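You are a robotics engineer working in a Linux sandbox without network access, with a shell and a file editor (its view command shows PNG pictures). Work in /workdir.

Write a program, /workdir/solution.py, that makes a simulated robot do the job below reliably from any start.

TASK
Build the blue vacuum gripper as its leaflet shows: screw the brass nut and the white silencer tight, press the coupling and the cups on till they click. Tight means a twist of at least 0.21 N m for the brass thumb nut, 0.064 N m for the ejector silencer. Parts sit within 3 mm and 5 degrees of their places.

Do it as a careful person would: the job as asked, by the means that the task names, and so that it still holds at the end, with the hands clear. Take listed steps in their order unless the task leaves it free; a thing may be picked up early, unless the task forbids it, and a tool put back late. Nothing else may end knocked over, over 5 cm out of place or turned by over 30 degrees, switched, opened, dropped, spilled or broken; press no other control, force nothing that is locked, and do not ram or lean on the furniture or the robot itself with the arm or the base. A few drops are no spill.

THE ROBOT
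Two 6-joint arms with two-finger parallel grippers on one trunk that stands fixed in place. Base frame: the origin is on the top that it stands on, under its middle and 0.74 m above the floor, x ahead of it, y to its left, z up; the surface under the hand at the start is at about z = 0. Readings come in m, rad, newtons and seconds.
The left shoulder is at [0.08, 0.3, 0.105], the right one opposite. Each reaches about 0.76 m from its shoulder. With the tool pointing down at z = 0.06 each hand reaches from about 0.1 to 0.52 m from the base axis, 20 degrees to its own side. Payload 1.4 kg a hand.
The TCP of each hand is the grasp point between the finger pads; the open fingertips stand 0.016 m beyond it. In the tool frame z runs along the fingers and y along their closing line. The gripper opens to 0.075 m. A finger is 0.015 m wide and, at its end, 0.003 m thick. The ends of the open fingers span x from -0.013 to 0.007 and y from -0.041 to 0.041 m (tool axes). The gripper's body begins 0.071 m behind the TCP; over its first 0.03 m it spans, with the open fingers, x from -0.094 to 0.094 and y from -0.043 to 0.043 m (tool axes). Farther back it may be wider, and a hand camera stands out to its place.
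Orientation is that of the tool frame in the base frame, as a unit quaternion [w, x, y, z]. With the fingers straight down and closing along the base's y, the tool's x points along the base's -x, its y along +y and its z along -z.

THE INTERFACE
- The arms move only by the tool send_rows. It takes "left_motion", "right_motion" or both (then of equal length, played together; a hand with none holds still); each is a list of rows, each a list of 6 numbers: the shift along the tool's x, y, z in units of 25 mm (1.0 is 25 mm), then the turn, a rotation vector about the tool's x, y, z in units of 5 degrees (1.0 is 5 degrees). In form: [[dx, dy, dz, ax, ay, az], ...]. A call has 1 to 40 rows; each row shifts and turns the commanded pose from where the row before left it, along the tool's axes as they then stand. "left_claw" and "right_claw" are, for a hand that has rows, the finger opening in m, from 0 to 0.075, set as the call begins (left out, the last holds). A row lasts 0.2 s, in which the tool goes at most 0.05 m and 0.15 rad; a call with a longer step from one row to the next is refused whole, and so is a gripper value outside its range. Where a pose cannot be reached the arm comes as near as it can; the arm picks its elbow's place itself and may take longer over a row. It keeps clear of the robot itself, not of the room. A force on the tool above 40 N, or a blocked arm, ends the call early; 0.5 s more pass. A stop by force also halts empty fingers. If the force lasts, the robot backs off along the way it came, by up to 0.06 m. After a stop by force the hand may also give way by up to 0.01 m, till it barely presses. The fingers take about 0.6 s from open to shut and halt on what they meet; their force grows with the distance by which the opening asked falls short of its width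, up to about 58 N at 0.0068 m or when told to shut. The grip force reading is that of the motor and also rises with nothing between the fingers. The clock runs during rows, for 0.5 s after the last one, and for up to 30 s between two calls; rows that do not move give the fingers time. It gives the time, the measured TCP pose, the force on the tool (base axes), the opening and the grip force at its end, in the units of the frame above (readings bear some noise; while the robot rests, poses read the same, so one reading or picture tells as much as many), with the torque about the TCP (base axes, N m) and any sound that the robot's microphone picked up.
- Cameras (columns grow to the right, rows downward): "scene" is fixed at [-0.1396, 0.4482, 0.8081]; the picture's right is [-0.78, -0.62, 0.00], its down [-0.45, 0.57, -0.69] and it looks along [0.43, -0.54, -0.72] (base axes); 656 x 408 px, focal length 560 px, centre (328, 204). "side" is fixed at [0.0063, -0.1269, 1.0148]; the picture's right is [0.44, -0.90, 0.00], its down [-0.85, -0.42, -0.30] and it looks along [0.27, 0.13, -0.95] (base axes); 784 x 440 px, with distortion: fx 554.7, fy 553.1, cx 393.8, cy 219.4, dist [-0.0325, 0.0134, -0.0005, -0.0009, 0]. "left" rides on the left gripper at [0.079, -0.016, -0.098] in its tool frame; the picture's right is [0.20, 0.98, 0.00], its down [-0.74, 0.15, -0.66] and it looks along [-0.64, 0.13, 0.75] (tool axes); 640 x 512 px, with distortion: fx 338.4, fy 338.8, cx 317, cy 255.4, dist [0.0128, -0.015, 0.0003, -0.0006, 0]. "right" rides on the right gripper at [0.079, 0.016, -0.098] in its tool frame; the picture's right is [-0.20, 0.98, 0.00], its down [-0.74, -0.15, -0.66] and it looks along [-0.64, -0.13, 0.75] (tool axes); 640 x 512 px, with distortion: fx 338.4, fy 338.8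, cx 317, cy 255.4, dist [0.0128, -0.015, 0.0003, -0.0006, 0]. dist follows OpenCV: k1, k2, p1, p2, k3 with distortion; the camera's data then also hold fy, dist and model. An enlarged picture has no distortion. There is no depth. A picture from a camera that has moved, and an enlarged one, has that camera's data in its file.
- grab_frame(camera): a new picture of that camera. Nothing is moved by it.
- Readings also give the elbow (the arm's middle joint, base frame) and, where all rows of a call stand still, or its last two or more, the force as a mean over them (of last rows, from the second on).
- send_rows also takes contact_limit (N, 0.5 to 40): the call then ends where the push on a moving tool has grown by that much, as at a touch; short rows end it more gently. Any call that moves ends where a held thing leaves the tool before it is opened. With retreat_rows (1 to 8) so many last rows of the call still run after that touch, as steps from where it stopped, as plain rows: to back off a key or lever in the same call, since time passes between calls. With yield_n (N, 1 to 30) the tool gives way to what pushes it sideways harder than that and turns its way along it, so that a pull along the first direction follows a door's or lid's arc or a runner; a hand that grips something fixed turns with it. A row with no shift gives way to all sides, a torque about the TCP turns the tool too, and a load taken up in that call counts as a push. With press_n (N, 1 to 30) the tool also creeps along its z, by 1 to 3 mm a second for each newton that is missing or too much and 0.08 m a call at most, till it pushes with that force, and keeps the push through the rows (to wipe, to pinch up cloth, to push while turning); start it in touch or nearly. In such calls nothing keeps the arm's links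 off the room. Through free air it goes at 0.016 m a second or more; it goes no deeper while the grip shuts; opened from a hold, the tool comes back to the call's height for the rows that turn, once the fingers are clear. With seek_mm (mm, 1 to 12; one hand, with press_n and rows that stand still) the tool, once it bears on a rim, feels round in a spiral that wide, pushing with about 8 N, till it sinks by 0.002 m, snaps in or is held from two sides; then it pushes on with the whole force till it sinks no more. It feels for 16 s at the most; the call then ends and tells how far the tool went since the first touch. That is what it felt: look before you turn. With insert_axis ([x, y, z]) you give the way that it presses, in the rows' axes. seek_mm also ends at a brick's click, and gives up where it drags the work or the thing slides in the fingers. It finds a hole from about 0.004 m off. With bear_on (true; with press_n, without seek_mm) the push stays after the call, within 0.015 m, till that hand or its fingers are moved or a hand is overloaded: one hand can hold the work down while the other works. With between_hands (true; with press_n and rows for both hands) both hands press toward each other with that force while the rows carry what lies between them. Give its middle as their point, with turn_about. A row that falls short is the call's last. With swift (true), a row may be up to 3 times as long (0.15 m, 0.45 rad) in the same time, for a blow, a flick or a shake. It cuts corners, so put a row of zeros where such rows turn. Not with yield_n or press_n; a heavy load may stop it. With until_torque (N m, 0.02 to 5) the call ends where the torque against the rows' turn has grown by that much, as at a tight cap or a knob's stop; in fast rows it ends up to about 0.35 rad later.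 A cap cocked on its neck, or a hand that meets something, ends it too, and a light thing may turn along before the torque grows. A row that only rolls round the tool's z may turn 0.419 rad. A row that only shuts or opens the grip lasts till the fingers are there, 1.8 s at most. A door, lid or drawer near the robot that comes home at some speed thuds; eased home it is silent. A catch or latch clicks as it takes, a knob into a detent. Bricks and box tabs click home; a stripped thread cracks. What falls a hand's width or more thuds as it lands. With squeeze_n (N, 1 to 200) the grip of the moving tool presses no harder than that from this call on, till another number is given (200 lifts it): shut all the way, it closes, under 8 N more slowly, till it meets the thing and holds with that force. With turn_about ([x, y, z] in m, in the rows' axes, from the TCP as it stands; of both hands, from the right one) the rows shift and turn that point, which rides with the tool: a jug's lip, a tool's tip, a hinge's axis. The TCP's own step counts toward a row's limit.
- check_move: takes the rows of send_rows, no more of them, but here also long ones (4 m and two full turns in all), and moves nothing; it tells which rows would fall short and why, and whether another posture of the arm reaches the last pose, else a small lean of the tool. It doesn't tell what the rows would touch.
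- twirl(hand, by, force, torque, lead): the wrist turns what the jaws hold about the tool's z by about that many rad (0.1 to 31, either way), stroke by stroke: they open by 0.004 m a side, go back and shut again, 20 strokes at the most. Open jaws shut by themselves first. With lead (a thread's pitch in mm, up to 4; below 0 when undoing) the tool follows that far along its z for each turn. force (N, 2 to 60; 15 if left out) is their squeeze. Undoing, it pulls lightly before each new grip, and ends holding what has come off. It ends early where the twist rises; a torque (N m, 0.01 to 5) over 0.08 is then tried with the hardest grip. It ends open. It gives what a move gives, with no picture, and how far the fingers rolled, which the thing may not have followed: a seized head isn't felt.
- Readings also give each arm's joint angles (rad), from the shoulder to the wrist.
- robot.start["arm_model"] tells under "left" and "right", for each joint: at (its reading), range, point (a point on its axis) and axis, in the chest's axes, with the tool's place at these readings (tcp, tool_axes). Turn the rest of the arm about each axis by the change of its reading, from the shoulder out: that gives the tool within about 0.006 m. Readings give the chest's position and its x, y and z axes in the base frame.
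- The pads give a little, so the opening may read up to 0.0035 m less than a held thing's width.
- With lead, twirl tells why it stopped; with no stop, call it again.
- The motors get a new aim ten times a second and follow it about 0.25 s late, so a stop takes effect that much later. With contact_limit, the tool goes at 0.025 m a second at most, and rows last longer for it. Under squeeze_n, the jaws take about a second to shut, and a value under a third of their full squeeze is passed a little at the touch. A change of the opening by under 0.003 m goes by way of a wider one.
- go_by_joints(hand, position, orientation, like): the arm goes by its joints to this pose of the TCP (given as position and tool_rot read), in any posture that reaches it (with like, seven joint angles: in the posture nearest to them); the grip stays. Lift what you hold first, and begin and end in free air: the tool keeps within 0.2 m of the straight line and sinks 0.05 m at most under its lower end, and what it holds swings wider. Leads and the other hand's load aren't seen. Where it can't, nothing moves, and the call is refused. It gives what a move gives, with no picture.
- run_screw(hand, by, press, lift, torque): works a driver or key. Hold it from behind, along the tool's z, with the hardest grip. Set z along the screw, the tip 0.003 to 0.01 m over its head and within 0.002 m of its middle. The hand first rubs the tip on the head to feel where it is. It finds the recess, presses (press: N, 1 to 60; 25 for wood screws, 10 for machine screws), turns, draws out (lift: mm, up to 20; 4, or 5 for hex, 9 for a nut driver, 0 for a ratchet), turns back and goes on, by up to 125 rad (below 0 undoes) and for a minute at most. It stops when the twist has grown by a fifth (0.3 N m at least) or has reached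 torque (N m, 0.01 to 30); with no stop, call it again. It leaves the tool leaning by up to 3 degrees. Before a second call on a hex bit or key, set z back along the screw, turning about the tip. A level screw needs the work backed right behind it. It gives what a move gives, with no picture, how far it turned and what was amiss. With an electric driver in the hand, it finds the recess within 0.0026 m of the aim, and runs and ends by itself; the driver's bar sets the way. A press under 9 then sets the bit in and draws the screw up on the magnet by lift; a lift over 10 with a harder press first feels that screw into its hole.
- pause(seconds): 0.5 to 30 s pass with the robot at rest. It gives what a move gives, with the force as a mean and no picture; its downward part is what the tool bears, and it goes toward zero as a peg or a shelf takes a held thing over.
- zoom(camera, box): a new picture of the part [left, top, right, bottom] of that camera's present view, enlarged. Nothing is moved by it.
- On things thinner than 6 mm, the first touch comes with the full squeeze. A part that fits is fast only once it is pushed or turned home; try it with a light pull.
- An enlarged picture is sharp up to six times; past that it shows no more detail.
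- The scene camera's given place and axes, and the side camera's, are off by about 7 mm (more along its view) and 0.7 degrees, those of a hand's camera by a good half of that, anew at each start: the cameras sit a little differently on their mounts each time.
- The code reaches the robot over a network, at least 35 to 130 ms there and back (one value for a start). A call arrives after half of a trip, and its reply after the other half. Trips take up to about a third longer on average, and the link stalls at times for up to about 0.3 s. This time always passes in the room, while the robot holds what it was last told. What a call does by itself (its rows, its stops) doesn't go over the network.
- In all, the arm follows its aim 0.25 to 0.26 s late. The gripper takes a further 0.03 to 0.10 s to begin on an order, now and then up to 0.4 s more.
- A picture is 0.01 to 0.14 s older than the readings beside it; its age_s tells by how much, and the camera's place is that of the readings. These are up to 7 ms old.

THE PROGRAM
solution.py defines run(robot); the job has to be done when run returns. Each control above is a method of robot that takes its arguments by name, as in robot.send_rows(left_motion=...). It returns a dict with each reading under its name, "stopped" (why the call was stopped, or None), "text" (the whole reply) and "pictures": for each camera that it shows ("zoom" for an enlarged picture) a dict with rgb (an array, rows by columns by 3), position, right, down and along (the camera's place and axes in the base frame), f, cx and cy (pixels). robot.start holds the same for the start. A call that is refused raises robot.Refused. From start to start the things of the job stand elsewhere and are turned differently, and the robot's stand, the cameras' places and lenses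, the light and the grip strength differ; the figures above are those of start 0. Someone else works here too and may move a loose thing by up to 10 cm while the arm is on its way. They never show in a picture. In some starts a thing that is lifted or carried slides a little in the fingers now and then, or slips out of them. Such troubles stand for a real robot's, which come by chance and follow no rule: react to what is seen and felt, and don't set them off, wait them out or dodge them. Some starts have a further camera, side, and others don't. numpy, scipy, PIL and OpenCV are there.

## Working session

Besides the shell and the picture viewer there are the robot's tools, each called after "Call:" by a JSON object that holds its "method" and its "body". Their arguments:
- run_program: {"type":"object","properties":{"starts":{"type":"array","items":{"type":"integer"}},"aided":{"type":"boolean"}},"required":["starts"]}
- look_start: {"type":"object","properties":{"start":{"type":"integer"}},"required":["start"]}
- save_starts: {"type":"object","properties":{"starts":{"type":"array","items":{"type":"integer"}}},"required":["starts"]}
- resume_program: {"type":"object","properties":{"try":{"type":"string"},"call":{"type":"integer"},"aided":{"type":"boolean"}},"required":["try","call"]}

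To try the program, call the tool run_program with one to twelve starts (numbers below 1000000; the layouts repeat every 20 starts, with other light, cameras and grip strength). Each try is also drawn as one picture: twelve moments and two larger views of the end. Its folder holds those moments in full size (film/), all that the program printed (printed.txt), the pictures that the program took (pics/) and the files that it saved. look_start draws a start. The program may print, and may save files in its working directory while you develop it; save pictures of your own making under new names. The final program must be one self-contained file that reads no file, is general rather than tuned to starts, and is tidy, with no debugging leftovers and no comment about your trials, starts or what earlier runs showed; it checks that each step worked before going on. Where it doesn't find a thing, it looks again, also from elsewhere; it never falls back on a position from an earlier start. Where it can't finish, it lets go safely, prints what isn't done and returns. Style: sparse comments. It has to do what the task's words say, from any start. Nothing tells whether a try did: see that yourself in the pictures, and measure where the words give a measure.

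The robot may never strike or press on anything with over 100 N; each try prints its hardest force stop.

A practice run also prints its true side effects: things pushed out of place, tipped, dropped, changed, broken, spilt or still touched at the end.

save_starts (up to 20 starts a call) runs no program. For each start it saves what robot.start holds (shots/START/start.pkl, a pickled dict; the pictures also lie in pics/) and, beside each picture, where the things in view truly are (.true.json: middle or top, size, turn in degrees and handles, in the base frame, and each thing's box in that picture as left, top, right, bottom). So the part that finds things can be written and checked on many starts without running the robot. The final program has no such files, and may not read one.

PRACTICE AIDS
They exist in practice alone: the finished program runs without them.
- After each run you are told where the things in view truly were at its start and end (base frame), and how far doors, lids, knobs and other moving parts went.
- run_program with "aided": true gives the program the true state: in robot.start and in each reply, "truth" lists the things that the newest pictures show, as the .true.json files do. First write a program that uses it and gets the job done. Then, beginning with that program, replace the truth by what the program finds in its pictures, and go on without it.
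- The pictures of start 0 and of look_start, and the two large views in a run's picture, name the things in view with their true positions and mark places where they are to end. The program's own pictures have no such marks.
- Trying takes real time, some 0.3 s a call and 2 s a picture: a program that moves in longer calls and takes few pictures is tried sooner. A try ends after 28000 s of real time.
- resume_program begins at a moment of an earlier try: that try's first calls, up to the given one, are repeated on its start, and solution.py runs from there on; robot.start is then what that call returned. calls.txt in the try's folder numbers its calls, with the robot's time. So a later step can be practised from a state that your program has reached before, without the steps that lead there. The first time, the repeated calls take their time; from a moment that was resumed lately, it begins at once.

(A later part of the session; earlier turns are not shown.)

Call:
{"method": "run_program", "body": {"starts": [43,27,28,30,31,32]}}

```text
start 43: the program ran to its end; ended at 390 s after 194 calls; force stops 0; side effects: clamp plate is still touched; picture: runs/022_start43/film.png
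truly, at the start (base frame, m): cup stem middle [0.13, -0.19, 0.024], turned -62.0 degrees; cup stem middle [0.032, -0.147, 0.008], turned 58.0 degrees; cup stem middle [0.432, 0.094, 0.024], turned -82.0 degrees; cup stem middle [0.103, 0.02, 0.024], turned 150.0 degrees; clamp plate middle [0.209, -0.394, 0.005], turned -8.0 degrees; brass thumb nut middle [0.244, 0.125, 0.008], turned 97.0 degrees; ejector silencer middle [0.386, 0.038, 0.015], turned 167.0 degrees; hose coupling middle [0.136, -0.104, 0.012], turned -157.0 degrees; suction cup middle [0.345, 0.149, 0.012], turned -79.0 degrees; suction cup middle [0.17, 0.066, 0.012], turned 150.0 degrees; suction cup middle [0.199, -0.315, 0.012], turned -143.0 degrees; suction cup middle [0.274, -0.321, 0.012], turned 39.0 degrees; pump diaphragm middle [0.368, 0.305, 0.007], turned -90.0 degrees; inlet filter middle [0.365, 0.23, 0.02], turned -90.0 degrees; vacuum gripper leaflet middle [0.491, -0.216, 0.133], turned -89.0 degrees; valve plate middle [0.26, 0.308, 0.005], turned -90.0 degrees
truly, at the end (base frame, m): cup stem middle [0.257, -0.2, 0.056], turned -46.0 degrees; cup stem middle [0.223, -0.2, 0.056], turned -95.0 degrees; cup stem middle [0.257, -0.11, 0.056], turned -172.0 degrees; cup stem middle [0.223, -0.11, 0.056], turned 120.0 degrees; clamp plate middle [0.124, -0.409, 0.023], turned -7.0 degrees; brass thumb nut middle [0.244, 0.125, 0.008], turned 97.0 degrees; ejector silencer middle [0.386, 0.038, 0.015], turned 167.0 degrees; hose coupling middle [0.136, -0.104, 0.012], turned -157.0 degrees; suction cup middle [0.345, 0.149, 0.012], turned -79.0 degrees; suction cup middle [0.17, 0.066, 0.012], turned 150.0 degrees; suction cup middle [0.199, -0.315, 0.012], turned -143.0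 degrees; suction cup middle [0.274, -0.321, 0.012], turned 39.0 degrees; green lens middle [0.07, -0.555, 0.028], turned -90.0 degrees; link pipe middle [0.135, 0.475, 0.013], turned -90.0 degrees; pump drive middle [0.24, 0.475, 0.05], turned -90.0 degrees; black thumb nut middle [0.135, 0.365, 0.008], turned -90.0 degrees
Stopped: no free way for the right arm.
While clearing up: no free way for the right arm.
While clearing up: no free way for the right arm.
While clearing up: no free way for the right arm.
Not fitted: 1 x plate, 1 x nut, 1 x silencer, 1 x coupling, 4 x cup.

start 27: the program ran to its end; ended at 727 s after 407 calls; force stops 0; side effects: none; picture: runs/022_start27/film.png
truly, at the start (base frame, m): cup stem middle [0.379, -0.074, 0.024], turned 148.0 degrees; cup stem middle [0.203, -0.317, 0.024], turned 23.0 degrees; cup stem middle [0.193, -0.059, 0.024], turned 158.0 degrees; cup stem middle [0.158, -0.213, 0.024], turned 168.0 degrees; clamp plate middle [0.365, -0.329, 0.005], turned -30.0 degrees; brass thumb nut middle [0.246, 0.018, 0.008], turned 108.0 degrees; ejector silencer middle [0.273, -0.349, 0.015], turned 31.0 degrees; hose coupling middle [0.197, -0.182, 0.012], turned -33.0 degrees; suction cup middle [0.205, -0.122, 0.012], turned 88.0 degrees; suction cup middle [0.113, -0.1, 0.012], turned 44.0 degrees; suction cup middle [0.045, -0.116, 0.012], turned 134.0 degrees; suction cup middle [0.303, -0.467, 0.012], turned 100.0 degrees; pump diaphragm middle [0.418, 0.305, 0.007], turned -90.0 degrees; inlet filter middle [0.415, 0.23, 0.02], turned -90.0 degrees; valve plate middle [0.31, 0.308, 0.005], turned -90.0 degrees; blue pump head middle [0.31, 0.22, 0.013], turned -90.0 degrees
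truly, at the end (base frame, m): cup stem middle [0.273, -0.11, 0.055], turned 117.0 degrees; cup stem middle [0.273, -0.2, 0.055], turned 143.0 degrees; cup stem middle [0.307, -0.2, 0.055], turned 113.0 degrees; cup stem middle [0.307, -0.11, 0.055], turned -162.0 degrees; clamp plate middle [0.289, -0.155, 0.053], turned 90.0 degrees; brass thumb nut middle [0.29, -0.155, 0.065], turned 107.0 degrees; ejector silencer middle [0.29, -0.241, 0.062], turned 133.0 degrees; hose coupling middle [0.29, -0.069, 0.059], turned -48.0 degrees; suction cup middle [0.273, -0.2, 0.083], turned -33.0 degrees; suction cup middle [0.307, -0.2, 0.083], turned -17.0 degrees; suction cup middle [0.273, -0.11, 0.083], turned 119.0 degrees; suction cup middle [0.307, -0.11, 0.083], turned 100.0 degrees; green lens middle [0.12, -0.555, 0.028], turned -90.0 degrees; pump drive middle [0.29, 0.475, 0.05], turned -90.0 degrees; black thumb nut middle [0.185, 0.308, 0.008], turned -90.0 degrees; red bulb middle [0.03, -0.555, 0.014], turned -90.0 degrees
The gripper is built.

start 28: the program ran to its end; ended at 747 s after 402 calls; force stops 0; side effects: none; picture: runs/022_start28/film.png
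truly, at the start (base frame, m): cup stem middle [0.473, 0.132, 0.024], turned 150.0 degrees; cup stem middle [0.085, -0.151, 0.024], turned -138.0 degrees; cup stem middle [0.311, 0.121, 0.024], turned 137.0 degrees; cup stem middle [0.429, -0.265, 0.024], turned -61.0 degrees; clamp plate middle [0.282, -0.41, 0.005], turned -109.0 degrees; brass thumb nut middle [0.137, -0.2, 0.008], turned 74.0 degrees; ejector silencer middle [0.22, -0.313, 0.015], turned -12.0 degrees; hose coupling middle [0.159, -0.38, 0.012], turned 158.0 degrees; suction cup middle [0.226, 0.119, 0.012], turned 40.0 degrees; suction cup middle [0.335, -0.29, 0.012], turned -143.0 degrees; suction cup middle [0.162, -0.08, 0.012], turned 106.0 degrees; suction cup middle [0.192, -0.024, 0.012], turned 7.0 degrees; pump diaphragm middle [0.418, 0.305, 0.007], turned -90.0 degrees; inlet filter middle [0.415, 0.23, 0.02], turned -90.0 degrees; valve plate middle [0.31, 0.308, 0.005], turned -90.0 degrees; blue pump head middle [0.31, 0.22, 0.013], turned -90.0 degrees
truly, at the end (base frame, m): cup stem middle [0.307, -0.2, 0.055], turned 91.0 degrees; cup stem middle [0.307, -0.11, 0.055], turned -138.0 degrees; cup stem middle [0.273, -0.2, 0.055], turned -147.0 degrees; cup stem middle [0.273, -0.11, 0.055], turned -124.0 degrees; clamp plate middle [0.289, -0.154, 0.053], turned 90.0 degrees; brass thumb nut middle [0.29, -0.155, 0.065], turned 125.0 degrees; ejector silencer middle [0.29, -0.241, 0.062], turned 114.0 degrees; hose coupling middle [0.29, -0.069, 0.059], turned -81.0 degrees; suction cup middle [0.273, -0.11, 0.083], turned 26.0 degrees; suction cup middle [0.273, -0.2, 0.083], turned -83.0 degrees; suction cup middle [0.307, -0.2, 0.083], turned 61.0 degrees; suction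 cup middle [0.307, -0.11, 0.083], turned -23.0 degrees; pump drive middle [0.29, 0.475, 0.05], turned -90.0 degrees; green lens middle [0.12, -0.555, 0.028], turned -90.0 degrees; red bulb middle [0.03, -0.555, 0.014], turned -90.0 degrees; valve plate middle [0.31, 0.308, 0.005], turned -90.0 degrees
The gripper is built.

start 30: the program ran to its end; ended at 800 s after 424 calls; force stops 0; side effects: none; picture: runs/022_start30/film.png
truly, at the start (base frame, m): cup stem middle [0.419, 0.041, 0.024], turned -129.0 degrees; cup stem middle [0.474, -0.2, 0.024], turned 0.0 degrees; cup stem middle [0.205, 0.102, 0.024], turned -75.0 degrees; cup stem middle [0.181, -0.052, 0.024], turned 35.0 degrees; clamp plate middle [0.343, -0.336, 0.005], turned 19.0 degrees; brass thumb nut middle [0.357, -0.222, 0.008], turned -86.0 degrees; ejector silencer middle [0.102, -0.001, 0.015], turned -95.0 degrees; hose coupling middle [0.434, -0.182, 0.012], turned 161.0 degrees; suction cup middle [0.269, 0.187, 0.012], turned -158.0 degrees; suction cup middle [0.454, 0.238, 0.012], turned -139.0 degrees; suction cup middle [0.463, -0.302, 0.012], turned 159.0 degrees; suction cup middle [0.176, -0.176, 0.012], turned 122.0 degrees; blue pump head middle [0.36, 0.32, 0.013], turned -90.0 degrees; inlet filter middle [0.465, 0.33, 0.02], turned -90.0 degrees; valve plate middle [0.36, 0.408, 0.005], turned -90.0 degrees; pump diaphragm middle [0.468, 0.405, 0.007], turned -90.0 degrees
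truly, at the end (base frame, m): cup stem middle [0.323, -0.01, 0.055], turned 66.0 degrees; cup stem middle [0.322, -0.1, 0.055], turned -44.0 degrees; cup stem middle [0.357, -0.01, 0.055], turned 30.0 degrees; cup stem middle [0.356, -0.1, 0.055], turned 5.0 degrees; clamp plate middle [0.339, -0.054, 0.053], turned 90.0 degrees; brass thumb nut middle [0.34, -0.055, 0.065], turned -23.0 degrees; ejector silencer middle [0.339, -0.141, 0.062], turned -66.0 degrees; hose coupling middle [0.34, 0.031, 0.059], turned 85.0 degrees; suction cup middle [0.323, -0.01, 0.083], turned -83.0 degrees; suction cup middle [0.357, -0.01, 0.083], turned -154.0 degrees; suction cup middle [0.356, -0.1, 0.083], turned -171.0 degrees; suction cup middle [0.322, -0.1, 0.083], turned 122.0 degrees; green lens middle [0.17, -0.455, 0.028], turned -90.0 degrees; red bulb middle [0.08, -0.455, 0.014], turned -90.0 degrees; terminal housing middle [0.11, -0.545, 0.026], turned -90.0 degrees; top cover middle [0.21, -0.555, 0.008], turned -90.0 degrees
The gripper is built.

start 31: the program ran to its end; ended at 716 s after 400 calls; force stops 0; side effects: none; picture: runs/022_start31/film.png
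truly, at the start (base frame, m): cup stem middle [0.392, -0.015, 0.024], turned -140.0 degrees; cup stem middle [0.078, -0.053, 0.024], turned -144.0 degrees; cup stem middle [0.165, 0.125, 0.024], turned 84.0 degrees; cup stem middle [0.399, -0.229, 0.024], turned -89.0 degrees; clamp plate middle [0.23, -0.297, 0.005], turned -101.0 degrees; brass thumb nut middle [0.379, -0.163, 0.008], turned -160.0 degrees; ejector silencer middle [0.145, -0.01, 0.015], turned 169.0 degrees; hose coupling middle [0.174, -0.109, 0.012], turned -137.0 degrees; suction cup middle [0.471, 0.184, 0.012], turned 4.0 degrees; suction cup middle [0.209, 0.041, 0.012], turned 64.0 degrees; suction cup middle [0.34, -0.289, 0.012], turned 101.0 degrees; suction cup middle [0.406, -0.28, 0.012], turned -26.0 degrees; inlet filter middle [0.415, 0.28, 0.02], turned -90.0 degrees; pump diaphragm middle [0.418, 0.355, 0.007], turned -90.0 degrees; blue pump head middle [0.31, 0.27, 0.013], turned -90.0 degrees; valve plate middle [0.31, 0.358, 0.005], turned -90.0 degrees
truly, at the end (base frame, m): cup stem middle [0.273, -0.06, 0.055], turned 161.0 degrees; cup stem middle [0.306, -0.15, 0.055], turned 171.0 degrees; cup stem middle [0.273, -0.15, 0.055], turned -6.0 degrees; cup stem middle [0.307, -0.06, 0.055], turned -134.0 degrees; clamp plate middle [0.289, -0.104, 0.053], turned -90.0 degrees; brass thumb nut middle [0.29, -0.105, 0.065], turned -143.0 degrees; ejector silencer middle [0.29, -0.191, 0.062], turned -162.0 degrees; hose coupling middle [0.29, -0.019, 0.059], turned -137.0 degrees; suction cup middle [0.273, -0.15, 0.083], turned -11.0 degrees; suction cup middle [0.306, -0.15, 0.083], turned 20.0 degrees; suction cup middle [0.273, -0.06, 0.083], turned 131.0 degrees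; suction cup middle [0.307, -0.06, 0.083], turned -101.0 degrees; green lens middle [0.12, -0.505, 0.028], turned -90.0 degrees; black thumb nut middle [0.185, 0.415, 0.008], turned -90.0 degrees; link pipe middle [0.185, 0.525, 0.013], turned -90.0 degrees; black thumb nut middle [0.185, 0.358, 0.008], turned -90.0 degrees
The gripper is built.

start 32: the program ran to its end; ended at 810 s after 354 calls; force stops 0; side effects: none; picture: runs/022_start32/film.png
truly, at the start (base frame, m): cup stem middle [0.373, -0.016, 0.024], turned 98.0 degrees; cup stem middle [0.412, 0.17, 0.024], turned -172.0 degrees; cup stem middle [0.305, -0.19, 0.024], turned -108.0 degrees; cup stem middle [0.179, 0.192, 0.024], turned -154.0 degrees; clamp plate middle [0.294, -0.286, 0.005], turned -95.0 degrees; brass thumb nut middle [0.129, -0.143, 0.008], turned -22.0 degrees; ejector silencer middle [0.11, -0.23, 0.015], turned 153.0 degrees; hose coupling middle [0.165, 0.009, 0.012], turned 138.0 degrees; suction cup middle [0.224, 0.121, 0.012], turned -16.0 degrees; suction cup middle [0.158, -0.083, 0.012], turned -129.0 degrees; suction cup middle [0.359, -0.273, 0.012], turned 75.0 degrees; suction cup middle [0.374, -0.124, 0.012], turned 179.0 degrees; inlet filter middle [0.415, 0.33, 0.02], turned -90.0 degrees; blue pump head middle [0.31, 0.32, 0.013], turned -90.0 degrees; pump diaphragm middle [0.418, 0.405, 0.007], turned -90.0 degrees; valve plate middle [0.31, 0.408, 0.005], turned -90.0 degrees
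truly, at the end (base frame, m): cup stem middle [0.273, -0.1, 0.055], turned 173.0 degrees; cup stem middle [0.273, -0.01, 0.055], turned 143.0 degrees; cup stem middle [0.307, -0.1, 0.055], turned -78.0 degrees; cup stem middle [0.307, -0.01, 0.055], turned -95.0 degrees; clamp plate middle [0.289, -0.054, 0.053], turned -90.0 degrees; brass thumb nut middle [0.29, -0.055, 0.065], turned 1.0 degrees; ejector silencer middle [0.044, -0.212, 0.015], turned 151.0 degrees; hose coupling middle [0.165, 0.009, 0.012], turned 138.0 degrees; suction cup middle [0.224, 0.121, 0.012], turned -16.0 degrees; suction cup middle [0.158, -0.083, 0.012], turned -129.0 degrees; suction cup middle [0.359, -0.273, 0.012], turned 75.0 degrees; suction cup middle [0.374, -0.124, 0.012], turned 179.0 degrees; green lens middle [0.12, -0.455, 0.028], turned -90.0 degrees; top cover middle [0.16, -0.555, 0.008], turned -90.0 degrees; red bulb middle [0.03, -0.455, 0.014], turned -90.0 degrees; terminal housing middle [0.06, -0.545, 0.026], turned -90.0 degrees
Stopped: the silencer was not found.
Not fitted: 1 x silencer, 1 x coupling, 4 x cup.
```

```bash
cd /workdir; L(){ grep -v blob runs/$1/log.txt | sed 's/np.float64//g' | cut -c1-190; }; L 022_start43 | grep -v '^  ' | grep -vE 'observe|\] body|seen-nom' | awk '/#9[0-9]\] MARK/{f=1} f' | head -90
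```

```text
(no output)
```

```bash
cd /workdir && L(){ grep -v blob runs/$1/log.txt | sed 's/np.float64//g' | cut -c1-190; }; L 022_start32 | awk '/MARK silencer/{f=1} f' | grep -v '^  .*moved' | head -60
```

```text
[515 #263] MARK silencer
[515 #263] PLAN silencer shifting [ 107.3 -236.4   14.5]mm left 9 tilt 43 [ 181.7 -130.8    0. ]mm
  [515 #263] travel right 1 [ 160.2 -435.2  197.9]mm
  [524 #264] travel left 1 [ 111.2 -232.4   55.8]mm
[532 #265] TROUBLE the left arm fell short of its aim
[532 #265] MARK silencer
[532 #265] PLAN silencer shifting [ 107.3 -236.4   14.5]mm left 10 tilt 43 [ 181.7 -130.8    0. ]mm
  [532 #265] travel left 2 [ 108.7 -231.    55.8]mm
[537 #267] TROUBLE the left arm fell short of its aim
[537 #267] MARK silencer
[537 #267] PLAN silencer shifting [ 107.3 -236.4   14.5]mm left 15.4 tilt 43 [ 181.7 -130.8    0. ]mm
  [537 #267] travel left 3 [ 113.  -233.1   54.8]mm
[551 #270] TROUBLE the left arm fell short of its aim
[551 #270] MARK silencer
[551 #270] TROUBLE no hand can take the silencer
[551 #270] MARK silencer
  [551 #270] travel left 2 [153.3 -97.  144.6]mm
[560 #273] observe left 117 ['rac0', 'cup0', 'cup0', 'cup0', 'cou0', 'cup0']
  [560 #273] travel left 1 [160.  442.8 200.6]mm
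  [568 #274] travel right 1 [ 368.9 -215.3  200.7]mm
[571 #276] observe right 93 ['rac0', 'cup0', 'cup0', 'cup0', 'cou0', 'cup0']
  [571 #276] travel right 1 [ 160.2 -435.2  197.9]mm
  [575 #277] travel left 1 [110.8  57.8 200.4]mm
[580 #279] observe left 76 ['rac0', 'cup0', 'cup0', 'cup0', 'cou0', 'cup0']
  [580 #279] travel left 1 [165.8 179.2 144.5]mm
[586 #281] observe left 62 ['rac0', 'cup0', 'cup0', 'cup0', 'cou0', 'cup0']
  [586 #281] travel left 1 [160.  442.8 200.6]mm
  [594 #282] travel right 1 [405.9 -97.3 199.9]mm
[598 #284] observe right 52 ['rac0', 'cup0', 'cup0', 'cup0', 'cou0', 'cup0']
  [598 #284] travel right 1 [ 171.8 -184.6  144.2]mm
[604 #286] observe right 45 ['rac0', 'cup0', 'cup0', 'cup0', 'cou0', 'cup0']
  [604 #286] travel right 1 [140.4  11.4 141.9]mm
[608 #288] observe right 39 ['rac0', 'cup0', 'cup0', 'cup0', 'cou0', 'cup0']
  [608 #288] travel right 1 [ 160.2 -435.2  197.9]mm
  [615 #289] travel left 1 [368.1 214.2 204.7]mm
[618 #291] observe left 33 ['rac0', 'cup0', 'cup0', 'cup0', 'cou0', 'cup0']
  [618 #291] travel left 1 [160.  442.8 200.6]mm
  [624 #292] travel right 1 [ 172.5 -414.5  145.8]mm
[626 #294] observe right 27 ['rac0', 'cup0', 'cup0', 'cup0', 'cou0', 'cup0']
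  [626 #294] travel right 1 [ 160.2 -435.2  197.9]mm
  [630 #295] travel left 1 [152.3 -96.6 199.8]mm
[636 #297] observe left 23 ['rac0', 'cup0', 'cup0', 'cup0', 'cou0', 'cup0']
  [636 #297] travel left 1 [160.  442.8 200.6]mm
  [644 #298] travel right 1 [ 299.9 -299.3  145.5]mm
[646 #300] observe right 21 ['rac0', 'cup0', 'cup0', 'cup0', 'cou0', 'cup0']
  [646 #300] travel right 1 [160.7  89.8 196.9]mm
[652 #302] observe right 19 ['rac0', 'cup0', 'cup0', 'cup0', 'cou0', 'cup0']
  [652 #302] travel right 1 [ 160.2 -435.2  197.9]mm
  [660 #303] travel left 1 [172.6  83.6 146.2]mm
[665 #305] observe left 17 ['rac0', 'cup0', 'cup0', 'cup0', 'cou0', 'cup0']
  [665 #305] travel left 1 [160.  442.8 200.6]mm
  [672 #306] travel right 1 [ 267.1 -178.6  144.8]mm
[675 #308] observe right 16 ['rac0', 'cup0', 'cup0', 'cup0', 'cou0', 'cup0']
  [675 #308] travel right 1 [ 160.2 -435.2  197.9]mm
  [679 #309] travel left 1 [445.4 195.  149.7]mm
[684 #311] observe left 15 ['rac0', 'cup0', 'cup0', 'cup0', 'cou0', 'cup0']
  [684 #311] travel left 1 [160.  442.8 200.6]mm
  [690 #312] travel right 1 [405.6 -98.  144.8]mm
[695 #314] observe right 14 ['rac0', 'cup0', 'cup0', 'cup0', 'cou0', 'cup0']
[695 #314] TROUBLE the silencer was not found
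```

View /workdir/runs/022_start32/film.png

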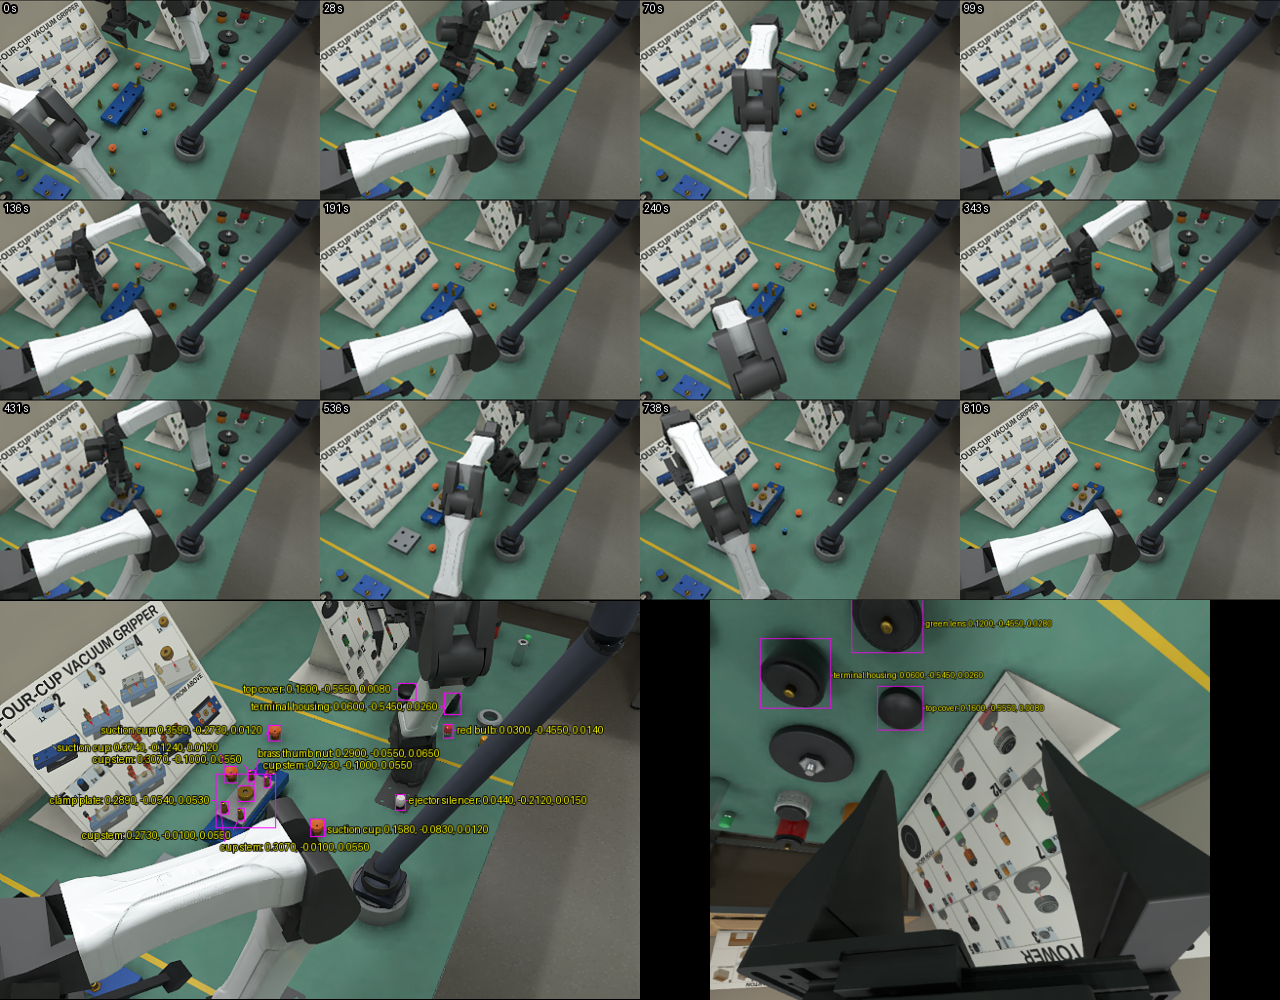

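```bash
cd /workdir && ls dev dev/an && wc -l dev/*.py solution.py && grep -v '^  ' runs/022_start43/log.txt | grep -vE 'observe|\] body|seen-nom' | tail -60
```

```text
dev:
an
build.py
cam0.py
dbg.py
debug.py
e1.py
e2.py
e3.py
e4.py
fit0.py
kin0.py
p1_geom.py
p2_vision.py
p3_arm.py
p4_cell.py
p5_job.py
pick.py
sheet.py
x1.py
x2.py

dev/an:
a2.py
a3.py
a4.py
a5.py
a6.py
a7.py
bodyfits1.pkl
bodyfits7.pkl
load.py
mounts.pkl
off.py
    12 dev/build.py
    19 dev/cam0.py
     8 dev/dbg.py
    66 dev/debug.py
    24 dev/e1.py
    29 dev/e2.py
    15 dev/e3.py
    45 dev/e4.py
    43 dev/fit0.py
    50 dev/kin0.py
   315 dev/p1_geom.py
   323 dev/p2_vision.py
   353 dev/p3_arm.py
   320 dev/p4_cell.py
   619 dev/p5_job.py
    12 dev/pick.py
    12 dev/sheet.py
    27 dev/x1.py
    32 dev/x2.py
  1996 solution.py
  4320 total
[178 #99] held stem [np.float64(0.67)] 58 [ 6.5  0.  38.1]mm [-0.  -0.1 -0.1 -0.2 -3.2  0. ] axis [-176.6   -1.4]
[178 #99] align stem [  6.2  -3.7  23.7 -19.5 -20.5   5.6]
[181 #101] held stem [np.float64(0.82)] 72 [ 6.7 -0.  37.8]mm [ 0.2 -0.1 -0.4  0.3 -1.7 -0.1] axis [-174.9   -1.1]
[181 #101] align stem [-0.6  4.3 13.3 14.5  1.1  4.8]
[185 #102] peck stem [0. 0. 0.]mm miss [-0.6 -0.3  2.8]mm F [ 2.9 -6.4  1.2] 
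[186 #103] press 3 [-0.1  0.1 -0.4]mm F [ 0.8 -2.1  3.8] 
[190 #107] INSPECT stem [0.72 0.73 0.72 0.43] 98 height 0.131 was 0
[190 #107] MARK stem
[190 #107] PLAN stem shifting [  29.5 -149.7    7.8]mm right 6.1 tilt 10 [ 109.  -186.9   11.6]mm
[206 #111] part stem [np.float64(0.56), np.float64(0.18)] 85 [  37.7 -168.8   12.4]mm [  2.2   3.3   0.8   9.4   3.4 107.2]
[206 #112] TROUBLE the stem needs another grip
[206 #112] MARK stem
[206 #112] PLAN stem shifting [  29.3 -147.1    8.9]mm right 7.5 tilt 20 [  65.8 -141.6   11.6]mm
[206 #112] TROUBLE no free way for the right arm
[206 #112] MARK stem
[206 #112] PLAN stem shifting [  29.3 -147.1    8.9]mm right 12.7 tilt 20 [  70.6 -145.3   11.6]mm
[237 #117] part stem [np.float64(0.69), np.float64(0.21)] 96 [  37.8 -168.    13.5]mm [0.2 0.8 1.  7.5 2.9 1.6]
[237 #118] TROUBLE the stem needs another grip
[237 #118] MARK stem
[237 #118] PLAN stem shifting [  29.4 -146.4   10.1]mm right 13.1 tilt 20 [  70.6 -145.3   11.6]mm
[251 #120] part stem [np.float64(0.7), np.float64(0.21)] 97 [  37.6 -167.9   13.4]mm [-0.2  0.1 -0.   4.9  1.9  3.8]
[256 #123] in tool [ 0.4 -0.6 -0.  -3.7 -8.6 -1.8]
[260 #126] held stem [np.float64(0.71)] 74 [29.   0.2 -1.7]mm [  0.    0.2   0.7   0.6 -22.3   1.2] axis [-885.    -1.4]
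[263 #129] held stem [np.float64(0.81)] 84 [29.1  0.2 -1.8]mm [ 0.08  0.03 -0.12  0.65  0.79  1.23] axis [-884.6   -2.8]
[270 #133] MARK stem
[270 #133] PLAN stem righting [  82.6 -126.2    7.8]mm left 13.6 tilt 43 [ 84.5 -65.3   0. ]mm
[283 #138] part stem [np.float64(0.82), np.float64(0.22)] 118 [  72.9 -145.9   12.4]mm [ 1.9  0.4  0.8  4.6 -2.7  2.1]
[289 #141] in tool [1.1 0.2 1.  0.5 1.8 2. ]
[292 #144] held stem [np.float64(0.87)] 47 [-21.8   0.   28.5]mm [-0.5  0.  -0.4  0.1  6.5  0.2] axis [828.1   0.2]
[304 #148] held stem [np.float64(0.89)] 48 [-22.   -0.   28.5]mm [-0.11 -0.03  0.07 -0.05 -0.81 -0.07] axis [828.6   0.1]
[310 #152] MARK stem
[310 #152] PLAN stem direct [ 85.7 -67.   23.5]mm right 4.1 tilt 0 None
[320 #155] part stem [np.float64(0.69), np.float64(0.27)] 98 [ 88.5 -63.8   0.8]mm [ 2.8  3.3  0.8  2.1  6.9 -0. ]
[330 #160] in tool [ 0.7   1.18 -1.2  -0.16  1.47  0.69]
[334 #163] held stem [np.float64(0.71)] 55 [ 2.3 -0.1 37.6]mm [ 1.  -0.1 -0.3 -0.2  3.3  0. ] axis [-4.7 -0.2]
[342 #167] held stem [np.float64(0.58)] 46 [ 2.4 -0.1 37.9]mm [ 0.2  0.   0.3  1.1  8.3 -0. ] axis [-13.    0.9]
[342 #167] align stem [-3.8 -2.3 19.1  1.8 12.7 -3.6]
[345 #169] held stem [np.float64(0.72)] 56 [ 2.2 -0.1 37.6]mm [-0.2 -0.  -0.3  1.2 -9.5 -0. ] axis [-3.5  2.1]
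[345 #169] align stem [ 0.1 -0.3 17.6 -7.4 -3.8  0.4]
[349 #170] peck stem [0. 0. 0.]mm miss [ 0.2 -0.2  4.6]mm F [ 0.9 -0.6  0.8] 
[351 #171] press 3 [ 0.4 -1.  -1. ]mm F [0.7 0.1 4. ] 
[354 #175] INSPECT stem [0.71 0.7  0.72 0.51] 96 height 0.354 was 0
[354 #175] MARK plate
[354 #175] PLAN plate direct [ 208.2 -393.9    3.8]mm right 5 tilt 0 None
[361 #179] part plate [np.float64(0.03)] 7 [ 207.5 -399.5   -0.1]mm [-0.7 -5.6  0.6  0.5 -0.4 -2.1]
[361 #180] TROUBLE the plate is not where it was seen
[361 #180] MARK plate
[375 #185] PLAN plate direct [ 120.9 -413.6    4.5]mm right 5.5 tilt 0 None
[381 #188] part plate [np.float64(1.0)] 233 [ 122.1 -411.8    2.2]mm [  1.2   1.8   2.2 -12.2   0.3  52.5]
[387 #191] in tool [-1.4 -0.7  0.2  6.1 -5.9  6.5]
[390 #194] held plate [np.float64(0.91)] 201 [-1.   0.1 17.3]mm [0.2 0.1 0.1 3.  1.3 6.3] axis [6.6 3. ]
[390 #194] TROUBLE no free way for the right arm
[390 #194] TROUBLE no free way for the right arm
[390 #194] TROUBLE no free way for the right arm
[390 #194] TROUBLE no free way for the right arm
[390 #194] TROUBLE no free way for the right arm
[390 #194] TROUBLE no free way for the right arm
[390 #194] TROUBLE no free way for the right arm
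[390 #194] TROUBLE no free way for the right arm
[390 #194] cpu 127
```

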